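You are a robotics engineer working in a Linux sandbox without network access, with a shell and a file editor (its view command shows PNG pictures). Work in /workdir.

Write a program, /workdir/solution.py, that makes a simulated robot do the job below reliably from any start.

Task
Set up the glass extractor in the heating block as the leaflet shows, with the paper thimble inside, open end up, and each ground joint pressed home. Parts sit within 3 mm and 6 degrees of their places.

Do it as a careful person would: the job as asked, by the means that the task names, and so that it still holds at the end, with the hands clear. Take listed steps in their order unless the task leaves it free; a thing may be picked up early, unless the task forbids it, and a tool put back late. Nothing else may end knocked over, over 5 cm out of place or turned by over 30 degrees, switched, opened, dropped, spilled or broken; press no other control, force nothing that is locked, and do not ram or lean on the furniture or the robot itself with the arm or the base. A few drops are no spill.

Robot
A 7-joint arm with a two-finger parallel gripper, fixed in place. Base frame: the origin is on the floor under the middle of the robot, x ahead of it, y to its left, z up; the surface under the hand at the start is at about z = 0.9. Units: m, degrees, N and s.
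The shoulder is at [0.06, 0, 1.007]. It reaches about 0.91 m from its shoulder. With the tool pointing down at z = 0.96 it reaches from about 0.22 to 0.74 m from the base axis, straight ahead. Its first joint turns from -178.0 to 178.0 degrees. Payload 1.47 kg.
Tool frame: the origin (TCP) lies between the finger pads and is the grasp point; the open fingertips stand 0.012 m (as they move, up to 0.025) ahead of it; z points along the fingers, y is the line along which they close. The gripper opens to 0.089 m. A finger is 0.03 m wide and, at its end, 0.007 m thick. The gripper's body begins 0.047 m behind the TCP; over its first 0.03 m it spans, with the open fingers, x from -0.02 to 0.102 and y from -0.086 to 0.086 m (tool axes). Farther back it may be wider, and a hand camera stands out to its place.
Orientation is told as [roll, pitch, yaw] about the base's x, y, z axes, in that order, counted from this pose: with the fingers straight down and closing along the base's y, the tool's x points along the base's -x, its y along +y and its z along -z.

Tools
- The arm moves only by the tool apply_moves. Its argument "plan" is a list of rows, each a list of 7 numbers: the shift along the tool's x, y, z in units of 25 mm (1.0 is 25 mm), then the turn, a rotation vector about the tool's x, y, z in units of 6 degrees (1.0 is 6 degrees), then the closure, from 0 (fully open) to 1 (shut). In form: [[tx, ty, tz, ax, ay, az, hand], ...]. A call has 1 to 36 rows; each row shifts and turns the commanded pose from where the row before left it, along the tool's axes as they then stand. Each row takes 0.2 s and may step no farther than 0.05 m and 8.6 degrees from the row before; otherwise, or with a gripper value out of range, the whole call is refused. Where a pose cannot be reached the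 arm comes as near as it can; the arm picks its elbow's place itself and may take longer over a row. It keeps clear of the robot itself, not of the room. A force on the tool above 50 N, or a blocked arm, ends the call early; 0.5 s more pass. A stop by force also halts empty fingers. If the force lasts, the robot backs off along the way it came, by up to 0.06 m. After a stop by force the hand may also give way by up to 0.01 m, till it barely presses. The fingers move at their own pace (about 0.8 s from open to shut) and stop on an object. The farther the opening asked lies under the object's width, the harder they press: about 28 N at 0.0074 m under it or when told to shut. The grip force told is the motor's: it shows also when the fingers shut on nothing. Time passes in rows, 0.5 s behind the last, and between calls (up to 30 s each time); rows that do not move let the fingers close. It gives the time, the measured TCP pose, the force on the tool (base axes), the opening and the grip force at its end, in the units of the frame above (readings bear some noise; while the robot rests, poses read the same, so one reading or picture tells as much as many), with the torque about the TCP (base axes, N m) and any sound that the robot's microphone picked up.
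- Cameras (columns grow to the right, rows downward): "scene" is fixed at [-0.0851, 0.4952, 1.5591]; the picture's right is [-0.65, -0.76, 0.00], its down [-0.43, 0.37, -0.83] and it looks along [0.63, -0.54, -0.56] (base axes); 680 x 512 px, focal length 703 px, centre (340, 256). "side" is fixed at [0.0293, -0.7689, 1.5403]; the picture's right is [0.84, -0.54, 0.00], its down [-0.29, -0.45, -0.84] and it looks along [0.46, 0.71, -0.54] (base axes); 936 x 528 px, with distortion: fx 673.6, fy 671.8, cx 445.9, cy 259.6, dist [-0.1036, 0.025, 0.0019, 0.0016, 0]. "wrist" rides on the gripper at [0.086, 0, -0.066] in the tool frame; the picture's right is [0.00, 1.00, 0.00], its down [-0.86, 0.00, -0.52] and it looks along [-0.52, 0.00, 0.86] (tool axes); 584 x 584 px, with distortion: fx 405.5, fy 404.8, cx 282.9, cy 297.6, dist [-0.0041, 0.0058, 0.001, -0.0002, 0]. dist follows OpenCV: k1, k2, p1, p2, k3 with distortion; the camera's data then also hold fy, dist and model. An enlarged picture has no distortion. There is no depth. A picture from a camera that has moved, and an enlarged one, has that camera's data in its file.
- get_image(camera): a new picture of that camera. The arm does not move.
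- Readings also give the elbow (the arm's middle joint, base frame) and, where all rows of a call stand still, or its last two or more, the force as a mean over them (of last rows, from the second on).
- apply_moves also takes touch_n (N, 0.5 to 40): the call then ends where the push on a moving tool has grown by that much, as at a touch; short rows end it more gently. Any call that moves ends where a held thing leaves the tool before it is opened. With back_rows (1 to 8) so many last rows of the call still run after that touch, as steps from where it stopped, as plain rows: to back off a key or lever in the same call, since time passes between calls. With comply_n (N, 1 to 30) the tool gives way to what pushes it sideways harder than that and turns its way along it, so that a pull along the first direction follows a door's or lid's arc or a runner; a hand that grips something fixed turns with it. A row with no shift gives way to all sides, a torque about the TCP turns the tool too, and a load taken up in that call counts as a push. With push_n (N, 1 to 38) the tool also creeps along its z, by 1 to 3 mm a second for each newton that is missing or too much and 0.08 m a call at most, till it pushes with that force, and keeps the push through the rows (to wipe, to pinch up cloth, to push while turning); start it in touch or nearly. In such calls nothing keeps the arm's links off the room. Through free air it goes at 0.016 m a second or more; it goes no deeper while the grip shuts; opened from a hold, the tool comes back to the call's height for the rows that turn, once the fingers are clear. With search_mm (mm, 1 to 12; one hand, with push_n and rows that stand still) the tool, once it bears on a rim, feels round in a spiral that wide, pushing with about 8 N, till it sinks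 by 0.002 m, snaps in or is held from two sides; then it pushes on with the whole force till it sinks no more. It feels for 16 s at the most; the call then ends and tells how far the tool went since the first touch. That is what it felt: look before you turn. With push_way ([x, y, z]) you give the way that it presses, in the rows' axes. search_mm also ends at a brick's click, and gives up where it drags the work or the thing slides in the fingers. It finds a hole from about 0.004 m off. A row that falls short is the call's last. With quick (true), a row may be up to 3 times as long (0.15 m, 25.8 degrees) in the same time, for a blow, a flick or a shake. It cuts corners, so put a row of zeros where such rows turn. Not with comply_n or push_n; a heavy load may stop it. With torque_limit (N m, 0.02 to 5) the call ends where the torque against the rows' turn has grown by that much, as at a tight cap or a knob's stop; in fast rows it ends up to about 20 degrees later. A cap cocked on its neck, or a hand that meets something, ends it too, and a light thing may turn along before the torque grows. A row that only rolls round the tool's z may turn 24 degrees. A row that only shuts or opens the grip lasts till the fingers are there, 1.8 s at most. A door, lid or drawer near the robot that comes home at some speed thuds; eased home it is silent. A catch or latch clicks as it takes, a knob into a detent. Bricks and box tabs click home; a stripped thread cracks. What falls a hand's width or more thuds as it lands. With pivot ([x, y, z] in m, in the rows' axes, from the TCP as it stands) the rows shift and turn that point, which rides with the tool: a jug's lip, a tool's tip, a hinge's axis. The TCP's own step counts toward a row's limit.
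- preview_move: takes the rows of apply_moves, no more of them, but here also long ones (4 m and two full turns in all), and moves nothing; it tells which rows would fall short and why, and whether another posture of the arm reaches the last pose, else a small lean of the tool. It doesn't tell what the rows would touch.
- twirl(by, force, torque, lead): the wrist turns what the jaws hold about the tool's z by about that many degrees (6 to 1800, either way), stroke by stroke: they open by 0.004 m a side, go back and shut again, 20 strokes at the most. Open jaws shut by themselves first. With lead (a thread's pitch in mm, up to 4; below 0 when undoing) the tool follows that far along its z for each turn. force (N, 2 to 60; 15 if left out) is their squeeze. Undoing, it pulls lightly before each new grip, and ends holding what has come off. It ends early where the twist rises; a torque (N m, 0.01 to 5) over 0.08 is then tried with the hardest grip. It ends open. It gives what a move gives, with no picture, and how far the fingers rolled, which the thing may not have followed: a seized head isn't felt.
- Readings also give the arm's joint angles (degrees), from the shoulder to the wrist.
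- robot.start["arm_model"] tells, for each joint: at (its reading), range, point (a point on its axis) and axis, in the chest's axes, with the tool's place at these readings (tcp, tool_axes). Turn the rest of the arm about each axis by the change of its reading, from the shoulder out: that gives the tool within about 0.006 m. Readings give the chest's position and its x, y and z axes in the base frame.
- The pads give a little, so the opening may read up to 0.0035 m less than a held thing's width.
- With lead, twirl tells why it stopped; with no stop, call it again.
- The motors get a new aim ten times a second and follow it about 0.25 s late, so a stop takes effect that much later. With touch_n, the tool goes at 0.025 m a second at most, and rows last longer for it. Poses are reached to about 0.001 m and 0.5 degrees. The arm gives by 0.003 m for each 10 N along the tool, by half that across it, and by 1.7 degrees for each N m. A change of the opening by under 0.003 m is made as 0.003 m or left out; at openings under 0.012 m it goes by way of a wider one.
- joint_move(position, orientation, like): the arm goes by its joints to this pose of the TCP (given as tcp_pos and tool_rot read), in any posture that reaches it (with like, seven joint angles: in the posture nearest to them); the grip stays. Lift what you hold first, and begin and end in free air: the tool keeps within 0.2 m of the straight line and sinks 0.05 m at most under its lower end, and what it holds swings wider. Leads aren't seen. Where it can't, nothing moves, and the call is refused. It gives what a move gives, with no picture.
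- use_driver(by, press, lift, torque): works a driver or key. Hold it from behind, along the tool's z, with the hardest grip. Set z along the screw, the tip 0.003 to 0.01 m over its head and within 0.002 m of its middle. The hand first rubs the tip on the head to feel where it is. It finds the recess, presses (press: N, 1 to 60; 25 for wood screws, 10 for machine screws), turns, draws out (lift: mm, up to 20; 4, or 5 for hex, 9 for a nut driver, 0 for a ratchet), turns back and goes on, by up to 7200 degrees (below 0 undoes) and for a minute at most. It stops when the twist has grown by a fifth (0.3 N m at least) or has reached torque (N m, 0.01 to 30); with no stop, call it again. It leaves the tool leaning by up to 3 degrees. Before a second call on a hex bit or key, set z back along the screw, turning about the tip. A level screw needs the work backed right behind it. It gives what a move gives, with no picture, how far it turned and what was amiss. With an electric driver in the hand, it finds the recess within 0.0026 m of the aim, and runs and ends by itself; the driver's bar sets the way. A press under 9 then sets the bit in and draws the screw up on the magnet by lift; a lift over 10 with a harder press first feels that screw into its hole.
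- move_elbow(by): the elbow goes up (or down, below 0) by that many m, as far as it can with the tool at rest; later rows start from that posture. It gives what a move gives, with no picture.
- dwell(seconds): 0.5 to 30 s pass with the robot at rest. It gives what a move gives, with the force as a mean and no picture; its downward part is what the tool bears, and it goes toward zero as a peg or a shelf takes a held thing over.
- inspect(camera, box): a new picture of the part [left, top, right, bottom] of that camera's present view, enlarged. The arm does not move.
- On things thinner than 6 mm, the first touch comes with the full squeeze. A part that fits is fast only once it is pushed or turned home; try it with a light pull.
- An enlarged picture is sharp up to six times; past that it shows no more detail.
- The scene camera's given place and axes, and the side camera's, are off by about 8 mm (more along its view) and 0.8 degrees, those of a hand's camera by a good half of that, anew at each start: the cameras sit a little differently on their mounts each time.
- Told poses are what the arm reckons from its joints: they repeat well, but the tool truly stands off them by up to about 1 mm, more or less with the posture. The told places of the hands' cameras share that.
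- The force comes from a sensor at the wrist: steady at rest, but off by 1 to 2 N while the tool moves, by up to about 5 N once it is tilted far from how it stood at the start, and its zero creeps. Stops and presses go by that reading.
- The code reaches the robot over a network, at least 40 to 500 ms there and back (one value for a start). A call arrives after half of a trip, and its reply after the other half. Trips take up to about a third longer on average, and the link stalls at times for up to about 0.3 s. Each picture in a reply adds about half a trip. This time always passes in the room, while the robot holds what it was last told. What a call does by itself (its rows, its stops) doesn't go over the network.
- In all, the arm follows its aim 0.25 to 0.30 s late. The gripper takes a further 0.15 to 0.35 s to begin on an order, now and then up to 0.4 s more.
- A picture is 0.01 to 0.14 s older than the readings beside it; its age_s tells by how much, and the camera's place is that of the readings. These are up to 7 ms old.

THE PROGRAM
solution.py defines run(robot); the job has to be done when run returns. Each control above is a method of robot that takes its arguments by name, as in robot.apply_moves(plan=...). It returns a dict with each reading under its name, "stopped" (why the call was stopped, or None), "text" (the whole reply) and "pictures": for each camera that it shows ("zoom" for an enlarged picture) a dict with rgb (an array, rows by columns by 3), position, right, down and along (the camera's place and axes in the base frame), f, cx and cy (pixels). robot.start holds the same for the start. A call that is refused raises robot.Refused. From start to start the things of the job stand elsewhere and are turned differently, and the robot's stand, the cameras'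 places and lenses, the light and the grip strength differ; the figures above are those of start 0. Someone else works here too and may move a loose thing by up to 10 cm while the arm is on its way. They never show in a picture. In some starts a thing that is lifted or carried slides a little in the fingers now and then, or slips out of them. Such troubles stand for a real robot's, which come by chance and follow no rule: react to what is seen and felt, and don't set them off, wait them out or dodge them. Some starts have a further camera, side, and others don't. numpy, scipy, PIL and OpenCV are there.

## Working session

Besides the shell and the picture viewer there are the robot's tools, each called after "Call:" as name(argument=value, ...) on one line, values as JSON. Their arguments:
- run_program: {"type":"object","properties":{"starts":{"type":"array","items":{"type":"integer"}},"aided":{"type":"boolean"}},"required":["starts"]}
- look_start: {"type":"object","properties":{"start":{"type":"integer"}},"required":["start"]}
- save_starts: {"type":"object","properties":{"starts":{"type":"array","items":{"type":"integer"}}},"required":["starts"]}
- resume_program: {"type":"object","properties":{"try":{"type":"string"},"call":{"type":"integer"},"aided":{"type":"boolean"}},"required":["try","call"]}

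Start 0 reads:
time_s: 0.0
tcp_pos: [0.4368, -0.2059, 1.1901]
tool_rot: [0.0, -0.1, 0.1]
ft_force: [0.0, 0.0, 0.0]
torque: [0.0, 0.0, 0.0]
grip_width: 0.0887
grip_force: 0.1
joint angles: [-31.4, -4.7, 2.5, 85.1, 0.2, 99.6, 151.1]
elbow: [0.085, -0.0129, 1.3031]
chest position: [0.0001, -0.0001, 1.0069]
chest axes: [[1.0, 0.0004, 0.0], [-0.0004, 1.0, 0.0], [0.0, 0.0, 1.0]]
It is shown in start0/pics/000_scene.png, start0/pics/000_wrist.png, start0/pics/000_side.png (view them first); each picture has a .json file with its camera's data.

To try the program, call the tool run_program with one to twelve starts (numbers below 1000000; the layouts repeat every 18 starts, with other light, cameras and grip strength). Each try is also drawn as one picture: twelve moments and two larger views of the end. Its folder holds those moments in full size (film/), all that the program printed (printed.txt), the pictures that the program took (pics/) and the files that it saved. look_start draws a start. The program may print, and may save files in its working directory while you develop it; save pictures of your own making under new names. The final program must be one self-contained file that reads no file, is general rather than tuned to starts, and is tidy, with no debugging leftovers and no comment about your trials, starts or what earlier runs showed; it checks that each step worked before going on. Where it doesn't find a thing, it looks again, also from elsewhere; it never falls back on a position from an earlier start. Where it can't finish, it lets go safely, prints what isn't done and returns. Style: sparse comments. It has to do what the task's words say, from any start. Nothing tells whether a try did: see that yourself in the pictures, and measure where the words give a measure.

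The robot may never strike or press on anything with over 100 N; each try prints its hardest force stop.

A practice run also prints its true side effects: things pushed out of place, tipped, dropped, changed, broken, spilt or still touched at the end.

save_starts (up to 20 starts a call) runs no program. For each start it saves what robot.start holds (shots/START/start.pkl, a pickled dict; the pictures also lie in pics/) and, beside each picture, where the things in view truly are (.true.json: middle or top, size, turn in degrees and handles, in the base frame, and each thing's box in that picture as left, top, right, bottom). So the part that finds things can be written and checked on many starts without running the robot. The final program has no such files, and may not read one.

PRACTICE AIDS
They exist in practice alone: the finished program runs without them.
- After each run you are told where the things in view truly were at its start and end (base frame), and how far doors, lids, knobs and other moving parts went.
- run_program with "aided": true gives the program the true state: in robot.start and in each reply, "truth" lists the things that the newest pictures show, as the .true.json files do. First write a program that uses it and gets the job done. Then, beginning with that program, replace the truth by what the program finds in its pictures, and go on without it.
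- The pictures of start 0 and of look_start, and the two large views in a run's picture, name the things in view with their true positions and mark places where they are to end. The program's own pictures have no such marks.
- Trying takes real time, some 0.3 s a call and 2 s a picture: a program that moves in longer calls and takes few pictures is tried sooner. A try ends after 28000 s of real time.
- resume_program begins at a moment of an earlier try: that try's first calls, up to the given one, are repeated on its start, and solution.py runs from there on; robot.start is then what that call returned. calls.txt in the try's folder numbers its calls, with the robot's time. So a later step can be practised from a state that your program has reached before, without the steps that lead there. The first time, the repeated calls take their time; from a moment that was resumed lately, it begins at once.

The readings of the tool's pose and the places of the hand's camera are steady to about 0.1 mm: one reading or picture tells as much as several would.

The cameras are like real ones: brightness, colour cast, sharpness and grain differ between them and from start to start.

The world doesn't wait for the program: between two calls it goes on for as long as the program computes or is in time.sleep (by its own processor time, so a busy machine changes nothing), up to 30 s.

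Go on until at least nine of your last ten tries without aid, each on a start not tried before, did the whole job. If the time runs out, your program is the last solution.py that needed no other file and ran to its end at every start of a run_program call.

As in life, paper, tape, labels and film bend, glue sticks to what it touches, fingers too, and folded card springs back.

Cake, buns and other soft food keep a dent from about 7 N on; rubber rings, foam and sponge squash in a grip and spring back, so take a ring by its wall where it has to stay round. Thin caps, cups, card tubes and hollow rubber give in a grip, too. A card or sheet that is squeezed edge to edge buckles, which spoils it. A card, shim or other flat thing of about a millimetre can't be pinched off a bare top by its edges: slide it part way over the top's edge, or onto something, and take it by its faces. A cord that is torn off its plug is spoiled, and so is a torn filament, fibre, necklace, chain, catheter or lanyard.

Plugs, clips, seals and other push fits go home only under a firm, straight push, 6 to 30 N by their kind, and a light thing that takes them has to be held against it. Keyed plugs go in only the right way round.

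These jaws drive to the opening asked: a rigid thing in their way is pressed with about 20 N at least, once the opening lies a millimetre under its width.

```bash
cd /workdir; ls -laR . | head -50; cat start0/pics/*.json; nproc; python3 -c "import numpy, scipy, cv2, PIL; print(numpy.__version__, scipy.__version__, cv2.__version__)"
```

```text
.:
total 16
drwxr-xr-x  4 agent agent 4096 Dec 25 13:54 .
drwxr-xr-x 22 root  root  4096 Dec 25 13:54 ..
drwxr-xr-x  2 agent agent 4096 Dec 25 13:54 pics
drwxr-xr-x  3 agent agent 4096 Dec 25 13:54 start0

./pics:
total 8
drwxr-xr-x 2 agent agent 4096 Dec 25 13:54 .
drwxr-xr-x 4 agent agent 4096 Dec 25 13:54 ..

./start0:
total 12
drwxr-xr-x 3 agent agent 4096 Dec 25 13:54 .
drwxr-xr-x 4 agent agent 4096 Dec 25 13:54 ..
drwxr-xr-x 2 agent agent 4096 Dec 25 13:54 pics

./start0/pics:
total 1740
drwxr-xr-x 2 agent agent   4096 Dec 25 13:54 .
drwxr-xr-x 3 agent agent   4096 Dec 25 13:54 ..
-rw-r--r-- 1 agent agent    198 Jan  1  1970 000_scene.json
-rw-r--r-- 1 agent agent 529401 Jan  1  1970 000_scene.png
-rw-r--r-- 1 agent agent    275 Jan  1  1970 000_side.json
-rw-r--r-- 1 agent agent 730948 Jan  1  1970 000_side.png
-rw-r--r-- 1 agent agent    272 Jan  1  1970 000_wrist.json
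-rw-r--r-- 1 agent agent 492515 Jan  1  1970 000_wrist.png
{"position": [-0.0851, 0.4952, 1.5591], "right": [-0.6489, -0.7608, 0.0], "down": [-0.4288, 0.3658, -0.826], "along": [0.6285, -0.536, -0.5636], "f": 703.4, "cx": 340.0, "cy": 256.0, "age_s": 0.096}{"position": [0.0293, -0.7689, 1.5403], "right": [0.8392, -0.5439, 0.0], "down": [-0.292, -0.4505, -0.8436], "along": [0.4589, 0.7079, -0.5369], "f": 673.6, "cx": 445.9, "cy": 259.6, "fy": 671.8, "dist": [-0.1036, 0.025, 0.0019, 0.0016, 0], "model": "radial", "age_s": 0.116}{"position": [0.3505, -0.2057, 1.2563], "right": [-0.0014, 1.0, 0.0008], "down": [0.855, 0.0008, 0.5187], "along": [0.5187, 0.0014, -0.855], "f": 405.5, "cx": 282.9, "cy": 297.6, "fy": 404.8, "dist": [-0.0041, 0.0058, 0.001, -0.0002, 0], "model": "radial", "age_s": 0.114}2
2.3.5 1.16.1 4.12.0
```

View /workdir/start0/pics/000_scene.png

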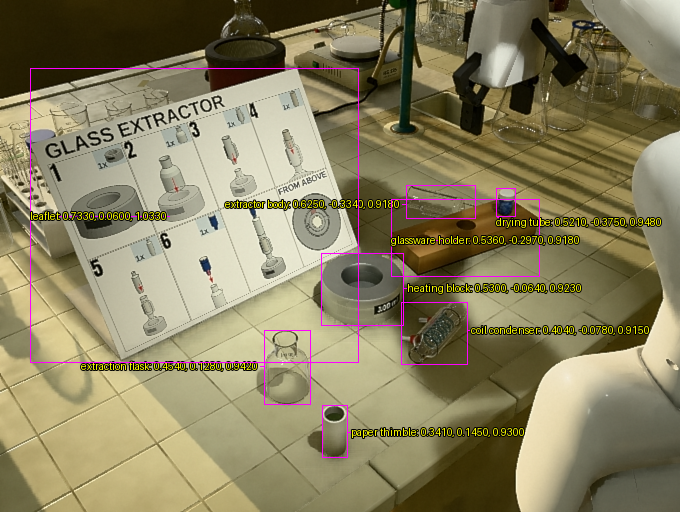

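View /workdir/start0/pics/000_wrist.png

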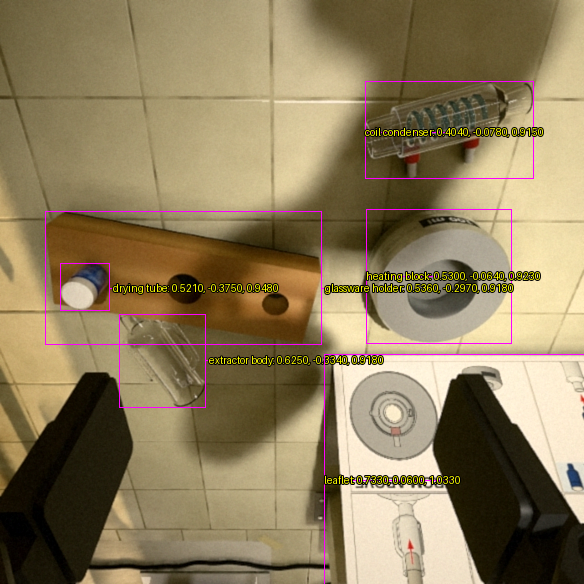

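View /workdir/start0/pics/000_side.png

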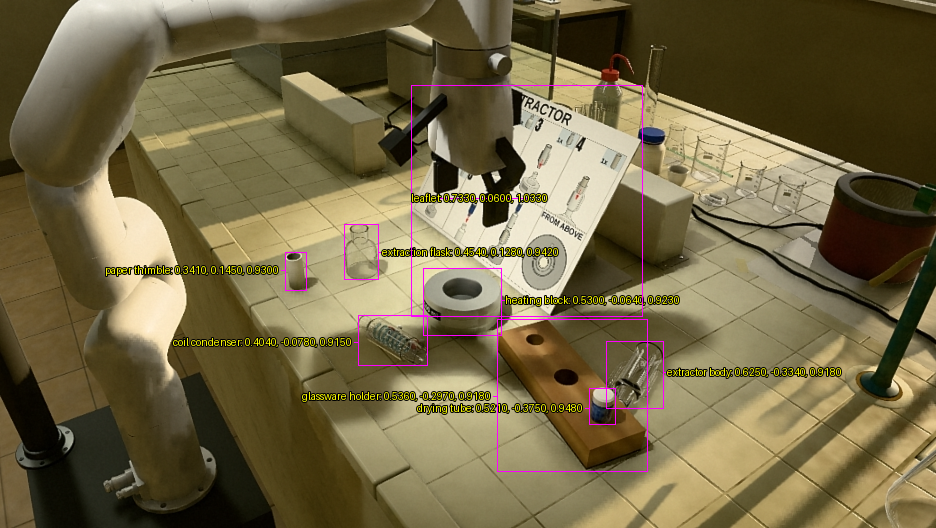

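Call:
save_starts(starts=[0,1,2,3,4,5,6,7,8,9,10,11,12,13,14,15,16,17])

```text
shots/0: start.pkl, pics/000_scene.true.json, pics/000_wrist.true.json, pics/000_side.true.json
shots/1: start.pkl, pics/000_scene.true.json, pics/000_wrist.true.json, pics/000_side.true.json
shots/2: start.pkl, pics/000_scene.true.json, pics/000_wrist.true.json, pics/000_side.true.json
shots/3: start.pkl, pics/000_scene.true.json, pics/000_wrist.true.json, pics/000_side.true.json
shots/4: start.pkl, pics/000_scene.true.json, pics/000_wrist.true.json, pics/000_side.true.json
shots/5: start.pkl, pics/000_scene.true.json, pics/000_wrist.true.json, pics/000_side.true.json
shots/6: start.pkl, pics/000_scene.true.json, pics/000_wrist.true.json, pics/000_side.true.json
shots/7: start.pkl, pics/000_scene.true.json, pics/000_wrist.true.json, pics/000_side.true.json
shots/8: start.pkl, pics/000_scene.true.json, pics/000_wrist.true.json, pics/000_side.true.json
shots/9: start.pkl, pics/000_scene.true.json, pics/000_wrist.true.json, pics/000_side.true.json
shots/10: start.pkl, pics/000_scene.true.json, pics/000_wrist.true.json, pics/000_side.true.json
shots/11: start.pkl, pics/000_scene.true.json, pics/000_wrist.true.json, pics/000_side.true.json
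shots/12: start.pkl, pics/000_scene.true.json, pics/000_wrist.true.json, pics/000_side.true.json
shots/13: start.pkl, pics/000_scene.true.json, pics/000_wrist.true.json, pics/000_side.true.json
shots/14: start.pkl, pics/000_scene.true.json, pics/000_wrist.true.json, pics/000_side.true.json
shots/15: start.pkl, pics/000_scene.true.json, pics/000_wrist.true.json, pics/000_side.true.json
shots/16: start.pkl, pics/000_scene.true.json, pics/000_wrist.true.json, pics/000_side.true.json
shots/17: start.pkl, pics/000_scene.true.json, pics/000_wrist.true.json, pics/000_side.true.json
```

```bash
cd /workdir; ls shots/0 shots/0/pics; cat shots/0/pics/000_scene.true.json; echo; python3 -c "
import pickle
s=pickle.load(open('shots/0/start.pkl','rb'))
for k,v in s.items():
    if k=='pictures':
        for c,p in v.items(): print(c,{a:(b if a!='rgb' else b.shape) for a,b in p.items()})
    else: print(k,':',v)
"
```

```text
shots/0:
pics
start.pkl

shots/0/pics:
000_scene.json
000_scene.png
000_scene.true.json
000_side.json
000_side.png
000_side.true.json
000_wrist.json
000_wrist.png
000_wrist.true.json
{"time_s": 0.0, "things": [{"name": "heating block", "centre": [0.53, -0.064, 0.923], "size": [0.12, 0.12, 0.046], "yaw": -91.0, "tilt": 0, "foot_top_z": [0.9, 0.946], "box": [321, 253, 403, 325]}, {"name": "extraction flask", "centre": [0.454, 0.128, 0.942], "size": [0.056, 0.056, 0.085], "yaw": 47.0, "tilt": 0, "foot_top_z": [0.9, 0.985], "box": [264, 330, 310, 404]}, {"name": "paper thimble", "centre": [0.341, 0.145, 0.93], "size": [0.027, 0.027, 0.06], "yaw": -100.0, "tilt": 0, "foot_top_z": [0.9, 0.96], "box": [322, 405, 347, 457]}, {"name": "extractor body", "centre": [0.625, -0.334, 0.918], "size": [0.061, 0.041, 0.12], "yaw": 114.0, "tilt": 89, "foot_top_z": [0.89, 0.947], "box":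 [406, 185, 475, 218]}, {"name": "coil condenser", "centre": [0.404, -0.078, 0.915], "size": [0.038, 0.063, 0.119], "yaw": 15.0, "tilt": 90, "foot_top_z": [0.886, 0.943], "box": [401, 302, 467, 364]}, {"name": "drying tube", "centre": [0.521, -0.375, 0.948], "size": [0.026, 0.026, 0.055], "yaw": -101.0, "tilt": 0, "foot_top_z": [0.921, 0.976], "box": [496, 188, 515, 216]}, {"name": "glassware holder", "centre": [0.536, -0.297, 0.918], "size": [0.24, 0.08, 0.036], "yaw": -101.0, "tilt": 0, "foot_top_z": [0.9, 0.936], "box": [391, 199, 539, 276]}, {"name": "leaflet", "centre": [0.733, 0.06, 1.033], "size": [0.42, 0.193, 0.265], "yaw": -90.0, "tilt": 0, "foot_top_z": [0.9, 1.165], "box": [30, 68, 358, 362]}]}
stopped : None
text : time_s: 0.0
tcp_pos: [0.4368, -0.2059, 1.1901]
tool_rot: [0.0, -0.1, 0.1]
ft_force: [0.0, 0.0, 0.0]
torque: [0.0, 0.0, 0.0]
grip_width: 0.0887
grip_force: 0.1
joint angles: [-31.4, -4.7, 2.5, 85.1, 0.2, 99.6, 151.1]
elbow: [0.085, -0.0129, 1.3031]
chest position: [0.0001, -0.0001, 1.0069]
chest axes: [[1.0, 0.0004, 0.0], [-0.0004, 1.0, 0.0], [0.0, 0.0, 1.0]]
time_s : 0.0
tcp_pos : [0.4368, -0.2059, 1.1901]
tool_rot : [0.0, -0.1, 0.1]
ft_force : [0.0, 0.0, 0.0]
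torque : [0.0, 0.0, 0.0]
grip_width : 0.0887
grip_force : 0.1
joint angles : [-31.4, -4.7, 2.5, 85.1, 0.2, 99.6, 151.1]
elbow : [0.085, -0.0129, 1.3031]
chest position : [0.0001, -0.0001, 1.0069]
chest axes : [[1.0, 0.0004, 0.0], [-0.0004, 1.0, 0.0], [0.0, 0.0, 1.0]]
scene {'position': array([-0.0851,  0.4952,  1.5591]), 'right': array([-0.6489, -0.7608,  0.    ]), 'down': array([-0.4288,  0.3658, -0.826 ]), 'along': array([ 0.6285, -0.536 , -0.5636]), 'f': 703.4, 'cx': 340.0, 'cy': 256.0, 'age_s': 0.096, 'rgb': (512, 680, 3)}
wrist {'position': array([ 0.3505, -0.2057,  1.2563]), 'right': array([-1.4e-03,  1.0e+00,  8.0e-04]), 'down': array([8.550e-01, 8.000e-04, 5.187e-01]), 'along': array([ 0.5187,  0.0014, -0.855 ]), 'f': 405.5, 'cx': 282.9, 'cy': 297.6, 'fy': 404.8, 'dist': array([-0.0041,  0.0058,  0.001 , -0.0002,  0.    ]), 'model': 'radial', 'age_s': 0.114, 'rgb': (584, 584, 3)}
side {'position': array([ 0.0293, -0.7689,  1.5403]), 'right': array([ 0.8392, -0.5439,  0.    ]), 'down': array([-0.292 , -0.4505, -0.8436]), 'along': array([ 0.4589,  0.7079, -0.5369]), 'f': 673.6, 'cx': 445.9, 'cy': 259.6, 'fy': 671.8, 'dist': array([-0.1036,  0.025 ,  0.0019,  0.0016,  0.    ]), 'model': 'radial', 'age_s': 0.116, 'rgb': (528, 936, 3)}
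arm_model : {'at': [-31.39, -4.71, 2.5, 85.08, 0.23, 99.56, 151.05], 'range': [[-175.0, 175.0], [-116.0, 118.0], [-175.0, 175.0], [-3.0, 181.0], [-175.0, 175.0], [-95.0, 178.0], [-175.0, 175.0]], 'point': [[0.06, 0.0, 0.0], [0.06, 0.0, 0.0], [0.0395, 0.0125, 0.292], [0.0853, -0.0128, 0.2963], [0.3698, -0.1693, 0.4299], [0.3698, -0.1693, 0.4299], [0.4365, -0.206, 0.333]], 'axis': [[0.0, 0.0, 1.0], [0.5208, 0.8537, 0.0], [-0.07, 0.0427, 0.9966], [0.4832, 0.8755, -0.0036], [0.8635, -0.4759, 0.167], [0.4827, 0.8758, 0.0003], [0.0011, -0.0002, -1.0]], 'slides': [False, False, False, False, False, False, False], 'tcp': [0.4367, -0.206, 0.1832], 'tool_axes': [[-1.0, -0.0015, -0.0011], [-0.0015, 1.0, -0.0002], [0.0011, -0.0002, -1.0]]}
```

```bash
cd /workdir; python3 -c "
import json,pickle
for i in range(18):
    t={}
    for c in ['scene','wrist','side']:
        d=json.load(open(f'shots/{i}/pics/000_{c}.true.json'))
        L=d if isinstance(d,list) else d.get('things',d)
        for o in L: t[o['name']]=o
    s=pickle.load(open(f'shots/{i}/start.pkl','rb'))
    print(i,s['tcp_pos'],s['tool_rot'],list(s['pictures']))
    for n,o in sorted(t.items()): print('   ',{k:v for k,v in o.items() if k!='box'})
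"
```

```text
0 [0.4368, -0.2059, 1.1901] [0.0, -0.1, 0.1] ['scene', 'wrist', 'side']
    {'name': 'coil condenser', 'centre': [0.404, -0.078, 0.915], 'size': [0.038, 0.063, 0.119], 'yaw': 15.0, 'tilt': 90, 'foot_top_z': [0.886, 0.943]}
    {'name': 'drying tube', 'centre': [0.521, -0.375, 0.948], 'size': [0.026, 0.026, 0.055], 'yaw': -101.0, 'tilt': 0, 'foot_top_z': [0.921, 0.976]}
    {'name': 'extraction flask', 'centre': [0.454, 0.128, 0.942], 'size': [0.056, 0.056, 0.085], 'yaw': 47.0, 'tilt': 0, 'foot_top_z': [0.9, 0.985]}
    {'name': 'extractor body', 'centre': [0.625, -0.334, 0.918], 'size': [0.061, 0.041, 0.12], 'yaw': 114.0, 'tilt': 89, 'foot_top_z': [0.89, 0.947]}
    {'name': 'glassware holder', 'centre': [0.536, -0.297, 0.918], 'size': [0.24, 0.08, 0.036], 'yaw': -101.0, 'tilt': 0, 'foot_top_z': [0.9, 0.936]}
    {'name': 'heating block', 'centre': [0.53, -0.064, 0.923], 'size': [0.12, 0.12, 0.046], 'yaw': -91.0, 'tilt': 0, 'foot_top_z': [0.9, 0.946]}
    {'name': 'leaflet', 'centre': [0.733, 0.06, 1.033], 'size': [0.42, 0.193, 0.265], 'yaw': -90.0, 'tilt': 0, 'foot_top_z': [0.9, 1.165]}
    {'name': 'paper thimble', 'centre': [0.341, 0.145, 0.93], 'size': [0.027, 0.027, 0.06], 'yaw': -100.0, 'tilt': 0, 'foot_top_z': [0.9, 0.96]}
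1 [0.2491, -0.2011, 1.2468] [0.1, 0.0, 0.2] ['scene', 'wrist', 'side']
    {'name': 'coil condenser', 'centre': [0.522, 0.051, 0.915], 'size': [0.038, 0.063, 0.119], 'yaw': -48.0, 'tilt': 90, 'foot_top_z': [0.886, 0.943]}
    {'name': 'drying tube', 'centre': [0.617, -0.258, 0.948], 'size': [0.026, 0.026, 0.055], 'yaw': -85.0, 'tilt': 0, 'foot_top_z': [0.921, 0.976]}
    {'name': 'extraction flask', 'centre': [0.554, 0.327, 0.942], 'size': [0.056, 0.056, 0.085], 'yaw': -40.0, 'tilt': 0, 'foot_top_z': [0.9, 0.985]}
    {'name': 'extractor body', 'centre': [0.628, 0.094, 0.918], 'size': [0.061, 0.041, 0.12], 'yaw': -32.0, 'tilt': 89, 'foot_top_z': [0.883, 0.952]}
    {'name': 'heating block', 'centre': [0.476, -0.062, 0.923], 'size': [0.12, 0.12, 0.046], 'yaw': 96.0, 'tilt': 0, 'foot_top_z': [0.9, 0.946]}
    {'name': 'paper thimble', 'centre': [0.54, 0.185, 0.93], 'size': [0.027, 0.027, 0.06], 'yaw': 21.0, 'tilt': 0, 'foot_top_z': [0.9, 0.96]}
2 [0.3621, -0.1733, 1.1815] [-0.3, 0.0, 0.2] ['scene', 'wrist', 'side']
    {'name': 'coil condenser', 'centre': [0.69, -0.261, 0.915], 'size': [0.038, 0.063, 0.119], 'yaw': -14.0, 'tilt': 90, 'foot_top_z': [0.886, 0.943]}
    {'name': 'drying tube', 'centre': [0.595, -0.239, 0.948], 'size': [0.026, 0.026, 0.055], 'yaw': -90.0, 'tilt': 0, 'foot_top_z': [0.921, 0.976]}
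    {'name': 'extraction flask', 'centre': [0.552, 0.178, 0.942], 'size': [0.056, 0.056, 0.085], 'yaw': 158.0, 'tilt': 0, 'foot_top_z': [0.9, 0.985]}
    {'name': 'extractor body', 'centre': [0.681, -0.066, 0.918], 'size': [0.061, 0.041, 0.12], 'yaw': 8.0, 'tilt': 89, 'foot_top_z': [0.883, 0.952]}
    {'name': 'glassware holder', 'centre': [0.595, -0.159, 0.918], 'size': [0.24, 0.08, 0.036], 'yaw': -90.0, 'tilt': 0, 'foot_top_z': [0.9, 0.936]}
    {'name': 'heating block', 'centre': [0.469, -0.04, 0.923], 'size': [0.12, 0.12, 0.046], 'yaw': -84.0, 'tilt': 0, 'foot_top_z': [0.9, 0.946]}
    {'name': 'paper thimble', 'centre': [0.609, 0.048, 0.93], 'size': [0.027, 0.027, 0.06], 'yaw': 4.0, 'tilt': 0, 'foot_top_z': [0.9, 0.96]}
3 [0.4575, -0.2069, 1.1804] [0.1, 0.0, -0.1] ['scene', 'wrist', 'side']
    {'name': 'coil condenser', 'centre': [-0.015, -0.675, 0.915], 'size': [0.038, 0.063, 0.119], 'yaw': -74.0, 'tilt': 90, 'foot_top_z': [0.886, 0.943]}
    {'name': 'drying tube', 'centre': [0.072, -0.691, 0.948], 'size': [0.026, 0.026, 0.055], 'yaw': -155.0, 'tilt': 0, 'foot_top_z': [0.921, 0.976]}
    {'name': 'extraction flask', 'centre': [0.46, -0.251, 0.942], 'size': [0.056, 0.056, 0.085], 'yaw': 115.0, 'tilt': 0, 'foot_top_z': [0.9, 0.985]}
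    {'name': 'extractor body', 'centre': [0.114, -0.769, 0.918], 'size': [0.061, 0.041, 0.12], 'yaw': -58.0, 'tilt': 89, 'foot_top_z': [0.883, 0.952]}
    {'name': 'heating block', 'centre': [0.372, -0.404, 0.923], 'size': [0.12, 0.12, 0.046], 'yaw': -107.0, 'tilt': 0, 'foot_top_z': [0.9, 0.946]}
    {'name': 'paper thimble', 'centre': [0.563, -0.326, 0.93], 'size': [0.027, 0.027, 0.06], 'yaw': 175.0, 'tilt': 0, 'foot_top_z': [0.9, 0.96]}
4 [0.3906, -0.1725, 1.1726] [0.0, 0.1, 0.0] ['scene', 'wrist', 'side']
    {'name': 'coil condenser', 'centre': [0.638, -0.112, 0.915], 'size': [0.038, 0.063, 0.119], 'yaw': -3.0, 'tilt': 90, 'foot_top_z': [0.886, 0.943]}
    {'name': 'drying tube', 'centre': [0.538, -0.292, 0.948], 'size': [0.026, 0.026, 0.055], 'yaw': -93.0, 'tilt': 0, 'foot_top_z': [0.921, 0.976]}
    {'name': 'extraction flask', 'centre': [0.541, 0.031, 0.942], 'size': [0.056, 0.056, 0.085], 'yaw': -99.0, 'tilt': 0, 'foot_top_z': [0.9, 0.985]}
    {'name': 'extractor body', 'centre': [0.526, 0.147, 0.918], 'size': [0.061, 0.041, 0.12], 'yaw': 179.0, 'tilt': 89, 'foot_top_z': [0.883, 0.952]}
    {'name': 'glassware holder', 'centre': [0.543, -0.212, 0.918], 'size': [0.24, 0.08, 0.036], 'yaw': -93.0, 'tilt': 0, 'foot_top_z': [0.9, 0.936]}
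    {'name': 'heating block', 'centre': [0.412, -0.156, 0.923], 'size': [0.12, 0.12, 0.046], 'yaw': -95.0, 'tilt': 0, 'foot_top_z': [0.9, 0.946]}
    {'name': 'paper thimble', 'centre': [0.597, 0.161, 0.93], 'size': [0.027, 0.027, 0.06], 'yaw': -41.0, 'tilt': 0, 'foot_top_z': [0.9, 0.96]}
5 [0.299, 0.1158, 1.2552] [0.0, 0.0, 0.0] ['scene', 'wrist', 'side']
    {'name': 'coil condenser', 'centre': [0.364, -0.235, 0.915], 'size': [0.038, 0.063, 0.119], 'yaw': 118.0, 'tilt': 90, 'foot_top_z': [0.886, 0.943]}
    {'name': 'drying tube', 'centre': [0.527, -0.408, 0.948], 'size': [0.026, 0.026, 0.055], 'yaw': -100.0, 'tilt': 0, 'foot_top_z': [0.921, 0.976]}
    {'name': 'extraction flask', 'centre': [0.548, -0.099, 0.942], 'size': [0.056, 0.056, 0.085], 'yaw': -138.0, 'tilt': 0, 'foot_top_z': [0.9, 0.985]}
    {'name': 'extractor body', 'centre': [0.38, -0.384, 0.918], 'size': [0.061, 0.041, 0.12], 'yaw': 156.0, 'tilt': 89, 'foot_top_z': [0.883, 0.952]}
    {'name': 'heating block', 'centre': [0.411, -0.041, 0.923], 'size': [0.12, 0.12, 0.046], 'yaw': 151.0, 'tilt': 0, 'foot_top_z': [0.9, 0.946]}
    {'name': 'paper thimble', 'centre': [0.457, 0.121, 0.93], 'size': [0.027, 0.027, 0.06], 'yaw': 85.0, 'tilt': 0, 'foot_top_z': [0.9, 0.96]}
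6 [0.3702, 0.2266, 1.2011] [0.0, -0.1, 0.1] ['scene', 'wrist', 'side']
    {'name': 'coil condenser', 'centre': [0.307, -0.262, 0.923], 'size': [0.038, 0.063, 0.119], 'yaw': -5.0, 'tilt': 93, 'foot_top_z': [0.895, 0.95]}
    {'name': 'drying tube', 'centre': [0.371, -0.211, 0.948], 'size': [0.026, 0.026, 0.055], 'yaw': -82.0, 'tilt': 0, 'foot_top_z': [0.921, 0.976]}
    {'name': 'extraction flask', 'centre': [0.429, 0.259, 0.942], 'size': [0.056, 0.056, 0.085], 'yaw': -133.0, 'tilt': 0, 'foot_top_z': [0.9, 0.985]}
    {'name': 'extractor body', 'centre': [0.397, -0.286, 0.918], 'size': [0.061, 0.041, 0.12], 'yaw': 133.0, 'tilt': 89, 'foot_top_z': [0.89, 0.947]}
    {'name': 'heating block', 'centre': [0.497, 0.102, 0.923], 'size': [0.12, 0.12, 0.046], 'yaw': 101.0, 'tilt': 0, 'foot_top_z': [0.9, 0.946]}
    {'name': 'leaflet', 'centre': [0.725, 0.237, 1.033], 'size': [0.42, 0.193, 0.265], 'yaw': -95.0, 'tilt': 0, 'foot_top_z': [0.9, 1.165]}
    {'name': 'paper thimble', 'centre': [0.369, 0.138, 0.93], 'size': [0.027, 0.027, 0.06], 'yaw': 6.0, 'tilt': 0, 'foot_top_z': [0.9, 0.96]}
7 [0.2923, -0.2093, 1.2233] [0.0, 0.0, 0.0] ['scene', 'wrist', 'side']
    {'name': 'coil condenser', 'centre': [0.454, -0.206, 0.929], 'size': [0.038, 0.063, 0.119], 'yaw': -86.0, 'tilt': 90, 'foot_top_z': [0.892, 0.966]}
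    {'name': 'drying tube', 'centre': [0.576, -0.292, 0.948], 'size': [0.026, 0.026, 0.055], 'yaw': -93.0, 'tilt': 0, 'foot_top_z': [0.921, 0.976]}
    {'name': 'extraction flask', 'centre': [0.536, 0.162, 0.942], 'size': [0.056, 0.056, 0.085], 'yaw': -3.0, 'tilt': 0, 'foot_top_z': [0.9, 0.985]}
    {'name': 'extractor body', 'centre': [0.46, -0.125, 0.918], 'size': [0.061, 0.041, 0.12], 'yaw': 150.0, 'tilt': 89, 'foot_top_z': [0.883, 0.952]}
    {'name': 'glassware holder', 'centre': [0.58, -0.213, 0.918], 'size': [0.24, 0.08, 0.036], 'yaw': -93.0, 'tilt': 0, 'foot_top_z': [0.9, 0.936]}
    {'name': 'heating block', 'centre': [0.503, 0.036, 0.923], 'size': [0.12, 0.12, 0.046], 'yaw': 116.0, 'tilt': 0, 'foot_top_z': [0.9, 0.946]}
    {'name': 'paper thimble', 'centre': [0.606, 0.219, 0.93], 'size': [0.027, 0.027, 0.06], 'yaw': 70.0, 'tilt': 0, 'foot_top_z': [0.9, 0.96]}
8 [0.3915, -0.1374, 1.2614] [0.0, -0.1, -0.1] ['scene', 'wrist', 'side']
    {'name': 'coil condenser', 'centre': [0.634, -0.177, 0.915], 'size': [0.038, 0.063, 0.119], 'yaw': -172.0, 'tilt': 90, 'foot_top_z': [0.886, 0.943]}
    {'name': 'drying tube', 'centre': [0.566, -0.226, 0.948], 'size': [0.026, 0.026, 0.055], 'yaw': -85.0, 'tilt': 0, 'foot_top_z': [0.921, 0.976]}
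    {'name': 'extraction flask', 'centre': [0.462, 0.275, 0.942], 'size': [0.056, 0.056, 0.085], 'yaw': 127.0, 'tilt': 0, 'foot_top_z': [0.9, 0.985]}
    {'name': 'extractor body', 'centre': [0.447, -0.086, 0.918], 'size': [0.061, 0.041, 0.12], 'yaw': -13.0, 'tilt': 89, 'foot_top_z': [0.883, 0.952]}
    {'name': 'glassware holder', 'centre': [0.559, -0.146, 0.918], 'size': [0.24, 0.08, 0.036], 'yaw': -85.0, 'tilt': 0, 'foot_top_z': [0.9, 0.936]}
    {'name': 'heating block', 'centre': [0.509, 0.129, 0.923], 'size': [0.12, 0.12, 0.046], 'yaw': 94.0, 'tilt': 0, 'foot_top_z': [0.9, 0.946]}
    {'name': 'paper thimble', 'centre': [0.54, 0.317, 0.93], 'size': [0.027, 0.027, 0.06], 'yaw': -2.0, 'tilt': 0, 'foot_top_z': [0.9, 0.96]}
9 [0.3757, 0.352, 1.1704] [0.0, 0.0, 0.0] ['scene', 'wrist', 'side']
    {'name': 'coil condenser', 'centre': [0.473, 0.123, 0.915], 'size': [0.038, 0.063, 0.119], 'yaw': -89.0, 'tilt': 90, 'foot_top_z': [0.886, 0.943]}
    {'name': 'drying tube', 'centre': [0.63, -0.217, 0.948], 'size': [0.026, 0.026, 0.055], 'yaw': -89.0, 'tilt': 0, 'foot_top_z': [0.921, 0.976]}
    {'name': 'extraction flask', 'centre': [0.457, 0.034, 0.942], 'size': [0.056, 0.056, 0.085], 'yaw': -4.0, 'tilt': 0, 'foot_top_z': [0.9, 0.985]}
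    {'name': 'extractor body', 'centre': [0.707, -0.287, 0.918], 'size': [0.061, 0.041, 0.12], 'yaw': -65.0, 'tilt': 89, 'foot_top_z': [0.883, 0.952]}
    {'name': 'heating block', 'centre': [0.586, 0.079, 0.923], 'size': [0.12, 0.12, 0.046], 'yaw': -107.0, 'tilt': 0, 'foot_top_z': [0.9, 0.946]}
    {'name': 'paper thimble', 'centre': [0.61, 0.362, 0.93], 'size': [0.027, 0.027, 0.06], 'yaw': -116.0, 'tilt': 0, 'foot_top_z': [0.9, 0.96]}
10 [0.3431, 0.1886, 1.2277] [0.0, 0.0, 0.1] ['scene', 'wrist', 'side']
    {'name': 'coil condenser', 'centre': [0.485, -0.346, 0.918], 'size': [0.038, 0.063, 0.119], 'yaw': 69.0, 'tilt': 90, 'foot_top_z': [0.896, 0.94]}
    {'name': 'drying tube', 'centre': [0.428, -0.283, 0.948], 'size': [0.026, 0.026, 0.055], 'yaw': -99.0, 'tilt': 0, 'foot_top_z': [0.921, 0.976]}
    {'name': 'extraction flask', 'centre': [0.575, 0.197, 0.942], 'size': [0.056, 0.056, 0.085], 'yaw': -39.0, 'tilt': 0, 'foot_top_z': [0.9, 0.985]}
    {'name': 'extractor body', 'centre': [0.383, -0.148, 0.917], 'size': [0.061, 0.041, 0.12], 'yaw': -13.0, 'tilt': 89, 'foot_top_z': [0.883, 0.952]}
    {'name': 'heating block', 'centre': [0.544, 0.027, 0.923], 'size': [0.12, 0.12, 0.046], 'yaw': -13.0, 'tilt': 0, 'foot_top_z': [0.9, 0.946]}
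    {'name': 'paper thimble', 'centre': [0.473, 0.182, 0.93], 'size': [0.027, 0.027, 0.06], 'yaw': -30.0, 'tilt': 0, 'foot_top_z': [0.9, 0.96]}
11 [0.3927, 0.0985, 1.1628] [0.0, 0.0, 0.0] ['scene', 'wrist', 'side']
    {'name': 'coil condenser', 'centre': [0.617, 0.029, 0.915], 'size': [0.038, 0.063, 0.119], 'yaw': -61.0, 'tilt': 90, 'foot_top_z': [0.886, 0.943]}
    {'name': 'drying tube', 'centre': [0.542, -0.31, 0.948], 'size': [0.026, 0.026, 0.055], 'yaw': -97.0, 'tilt': 0, 'foot_top_z': [0.921, 0.976]}
    {'name': 'extraction flask', 'centre': [0.597, 0.24, 0.942], 'size': [0.056, 0.056, 0.085], 'yaw': 119.0, 'tilt': 0, 'foot_top_z': [0.9, 0.985]}
    {'name': 'extractor body', 'centre': [0.481, 0.213, 0.918], 'size': [0.061, 0.041, 0.12], 'yaw': 118.0, 'tilt': 89, 'foot_top_z': [0.883, 0.952]}
    {'name': 'glassware holder', 'centre': [0.552, -0.231, 0.918], 'size': [0.24, 0.08, 0.036], 'yaw': -97.0, 'tilt': 0, 'foot_top_z': [0.9, 0.936]}
    {'name': 'heating block', 'centre': [0.47, 0.01, 0.923], 'size': [0.12, 0.12, 0.046], 'yaw': -107.0, 'tilt': 0, 'foot_top_z': [0.9, 0.946]}
    {'name': 'paper thimble', 'centre': [0.582, -0.051, 0.93], 'size': [0.027, 0.027, 0.06], 'yaw': -88.0, 'tilt': 0, 'foot_top_z': [0.9, 0.96]}
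12 [0.3746, -0.2728, 1.2172] [-0.1, -0.3, 0.1] ['scene', 'wrist', 'side']
    {'name': 'coil condenser', 'centre': [0.46, -0.175, 0.915], 'size': [0.038, 0.063, 0.119], 'yaw': 40.0, 'tilt': 90, 'foot_top_z': [0.886, 0.943]}
    {'name': 'drying tube', 'centre': [0.514, -0.32, 0.948], 'size': [0.026, 0.026, 0.055], 'yaw': -105.0, 'tilt': 0, 'foot_top_z': [0.921, 0.976]}
    {'name': 'extraction flask', 'centre': [0.612, 0.22, 0.942], 'size': [0.056, 0.056, 0.085], 'yaw': -130.0, 'tilt': 0, 'foot_top_z': [0.9, 0.985]}
    {'name': 'extractor body', 'centre': [0.594, -0.3, 0.918], 'size': [0.061, 0.041, 0.12], 'yaw': 139.0, 'tilt': 89, 'foot_top_z': [0.883, 0.952]}
    {'name': 'glassware holder', 'centre': [0.534, -0.243, 0.918], 'size': [0.24, 0.08, 0.036], 'yaw': -105.0, 'tilt': 0, 'foot_top_z': [0.9, 0.936]}
    {'name': 'heating block', 'centre': [0.538, 0.044, 0.923], 'size': [0.12, 0.12, 0.046], 'yaw': -129.0, 'tilt': 0, 'foot_top_z': [0.9, 0.946]}
    {'name': 'paper thimble', 'centre': [0.489, 0.353, 0.93], 'size': [0.027, 0.027, 0.06], 'yaw': -126.0, 'tilt': 0, 'foot_top_z': [0.9, 0.96]}
13 [0.4095, -0.0214, 1.1783] [0.0, 0.0, 0.0] ['scene', 'wrist', 'side']
    {'name': 'coil condenser', 'centre': [0.541, 0.015, 0.915], 'size': [0.038, 0.063, 0.119], 'yaw': -143.0, 'tilt': 90, 'foot_top_z': [0.889, 0.942]}
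    {'name': 'drying tube', 'centre': [0.553, -0.195, 0.948], 'size': [0.026, 0.026, 0.055], 'yaw': -69.0, 'tilt': 0, 'foot_top_z': [0.921, 0.976]}
    {'name': 'extraction flask', 'centre': [0.574, 0.31, 0.942], 'size': [0.056, 0.056, 0.085], 'yaw': 86.0, 'tilt': 0, 'foot_top_z': [0.9, 0.985]}
    {'name': 'extractor body', 'centre': [0.572, -0.28, 0.918], 'size': [0.061, 0.041, 0.12], 'yaw': 61.0, 'tilt': 89, 'foot_top_z': [0.89, 0.947]}
    {'name': 'glassware holder', 'centre': [0.524, -0.12, 0.918], 'size': [0.24, 0.08, 0.036], 'yaw': -69.0, 'tilt': 0, 'foot_top_z': [0.9, 0.936]}
    {'name': 'heating block', 'centre': [0.472, 0.169, 0.923], 'size': [0.12, 0.12, 0.046], 'yaw': 10.0, 'tilt': 0, 'foot_top_z': [0.9, 0.946]}
    {'name': 'paper thimble', 'centre': [0.491, 0.298, 0.93], 'size': [0.027, 0.027, 0.06], 'yaw': 27.0, 'tilt': 0, 'foot_top_z': [0.9, 0.96]}
14 [0.3249, 0.2612, 1.1732] [0.0, 0.0, 0.1] ['scene', 'wrist', 'side']
    {'name': 'coil condenser', 'centre': [0.374, -0.04, 0.92], 'size': [0.038, 0.063, 0.119], 'yaw': 17.0, 'tilt': 90, 'foot_top_z': [0.898, 0.942]}
    {'name': 'drying tube', 'centre': [0.455, -0.162, 0.948], 'size': [0.026, 0.026, 0.055], 'yaw': -89.0, 'tilt': 0, 'foot_top_z': [0.921, 0.976]}
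    {'name': 'extraction flask', 'centre': [0.634, 0.401, 0.942], 'size': [0.056, 0.056, 0.085], 'yaw': 114.0, 'tilt': 0, 'foot_top_z': [0.9, 0.985]}
    {'name': 'extractor body', 'centre': [0.385, -0.16, 0.918], 'size': [0.061, 0.041, 0.12], 'yaw': 4.0, 'tilt': 89, 'foot_top_z': [0.89, 0.947]}
    {'name': 'glassware holder', 'centre': [0.454, -0.082, 0.918], 'size': [0.24, 0.08, 0.036], 'yaw': -89.0, 'tilt': 0, 'foot_top_z': [0.9, 0.936]}
    {'name': 'heating block', 'centre': [0.447, 0.195, 0.923], 'size': [0.12, 0.12, 0.046], 'yaw': -146.0, 'tilt': 0, 'foot_top_z': [0.9, 0.946]}
    {'name': 'paper thimble', 'centre': [0.572, 0.032, 0.93], 'size': [0.027, 0.027, 0.06], 'yaw': -74.0, 'tilt': 0, 'foot_top_z': [0.9, 0.96]}
15 [0.3964, 0.2907, 1.1537] [0.0, 0.0, -0.4] ['scene', 'wrist', 'side']
    {'name': 'coil condenser', 'centre': [0.699, -0.015, 0.919], 'size': [0.038, 0.063, 0.119], 'yaw': 147.0, 'tilt': 90, 'foot_top_z': [0.9, 0.938]}
    {'name': 'drying tube', 'centre': [0.603, -0.346, 0.948], 'size': [0.026, 0.026, 0.055], 'yaw': -91.0, 'tilt': 0, 'foot_top_z': [0.921, 0.976]}
    {'name': 'extraction flask', 'centre': [0.534, 0.189, 0.942], 'size': [0.056, 0.056, 0.085], 'yaw': 147.0, 'tilt': 0, 'foot_top_z': [0.9, 0.985]}
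    {'name': 'extractor body', 'centre': [0.672, -0.136, 0.918], 'size': [0.061, 0.041, 0.12], 'yaw': -142.0, 'tilt': 89, 'foot_top_z': [0.883, 0.952]}
    {'name': 'heating block', 'centre': [0.515, 0.009, 0.923], 'size': [0.12, 0.12, 0.046], 'yaw': 72.0, 'tilt': 0, 'foot_top_z': [0.9, 0.946]}
    {'name': 'paper thimble', 'centre': [0.663, 0.21, 0.93], 'size': [0.027, 0.027, 0.06], 'yaw': -98.0, 'tilt': 0, 'foot_top_z': [0.9, 0.96]}
16 [0.3184, -0.0359, 1.2494] [0.0, 0.0, 0.1] ['scene', 'wrist', 'side']
    {'name': 'coil condenser', 'centre': [0.654, -0.165, 0.915], 'size': [0.038, 0.063, 0.119], 'yaw': -13.0, 'tilt': 90, 'foot_top_z': [0.886, 0.943]}
    {'name': 'drying tube', 'centre': [0.55, -0.21, 0.948], 'size': [0.026, 0.026, 0.055], 'yaw': -90.0, 'tilt': 0, 'foot_top_z': [0.921, 0.976]}
    {'name': 'extraction flask', 'centre': [0.542, 0.268, 0.942], 'size': [0.056, 0.056, 0.085], 'yaw': -25.0, 'tilt': 0, 'foot_top_z': [0.9, 0.985]}
    {'name': 'extractor body', 'centre': [0.438, -0.008, 0.918], 'size': [0.061, 0.041, 0.12], 'yaw': -74.0, 'tilt': 89, 'foot_top_z': [0.883, 0.952]}
    {'name': 'glassware holder', 'centre': [0.55, -0.13, 0.918], 'size': [0.24, 0.08, 0.036], 'yaw': -90.0, 'tilt': 0, 'foot_top_z': [0.9, 0.936]}
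    {'name': 'heating block', 'centre': [0.571, 0.134, 0.923], 'size': [0.12, 0.12, 0.046], 'yaw': 169.0, 'tilt': 0, 'foot_top_z': [0.9, 0.946]}
    {'name': 'paper thimble', 'centre': [0.412, 0.108, 0.93], 'size': [0.027, 0.027, 0.06], 'yaw': 155.0, 'tilt': 0, 'foot_top_z': [0.9, 0.96]}
17 [0.3049, 0.3289, 1.2099] [0.0, 0.0, 0.0] ['scene', 'wrist', 'side']
    {'name': 'coil condenser', 'centre': [0.693, 0.027, 0.916], 'size': [0.038, 0.063, 0.119], 'yaw': -49.0, 'tilt': 90, 'foot_top_z': [0.891, 0.941]}
    {'name': 'drying tube', 'centre': [0.587, -0.208, 0.948], 'size': [0.026, 0.026, 0.055], 'yaw': -95.0, 'tilt': 0, 'foot_top_z': [0.921, 0.976]}
    {'name': 'extraction flask', 'centre': [0.459, -0.092, 0.942], 'size': [0.056, 0.056, 0.085], 'yaw': -151.0, 'tilt': 0, 'foot_top_z': [0.9, 0.985]}
    {'name': 'extractor body', 'centre': [0.512, 0.255, 0.918], 'size': [0.061, 0.041, 0.12], 'yaw': 66.0, 'tilt': 89, 'foot_top_z': [0.883, 0.952]}
    {'name': 'heating block', 'centre': [0.646, 0.152, 0.923], 'size': [0.12, 0.12, 0.046], 'yaw': -145.0, 'tilt': 0, 'foot_top_z': [0.9, 0.946]}
    {'name': 'paper thimble', 'centre': [0.606, 0.28, 0.93], 'size': [0.027, 0.027, 0.06], 'yaw': 29.0, 'tilt': 0, 'foot_top_z': [0.9, 0.96]}
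```

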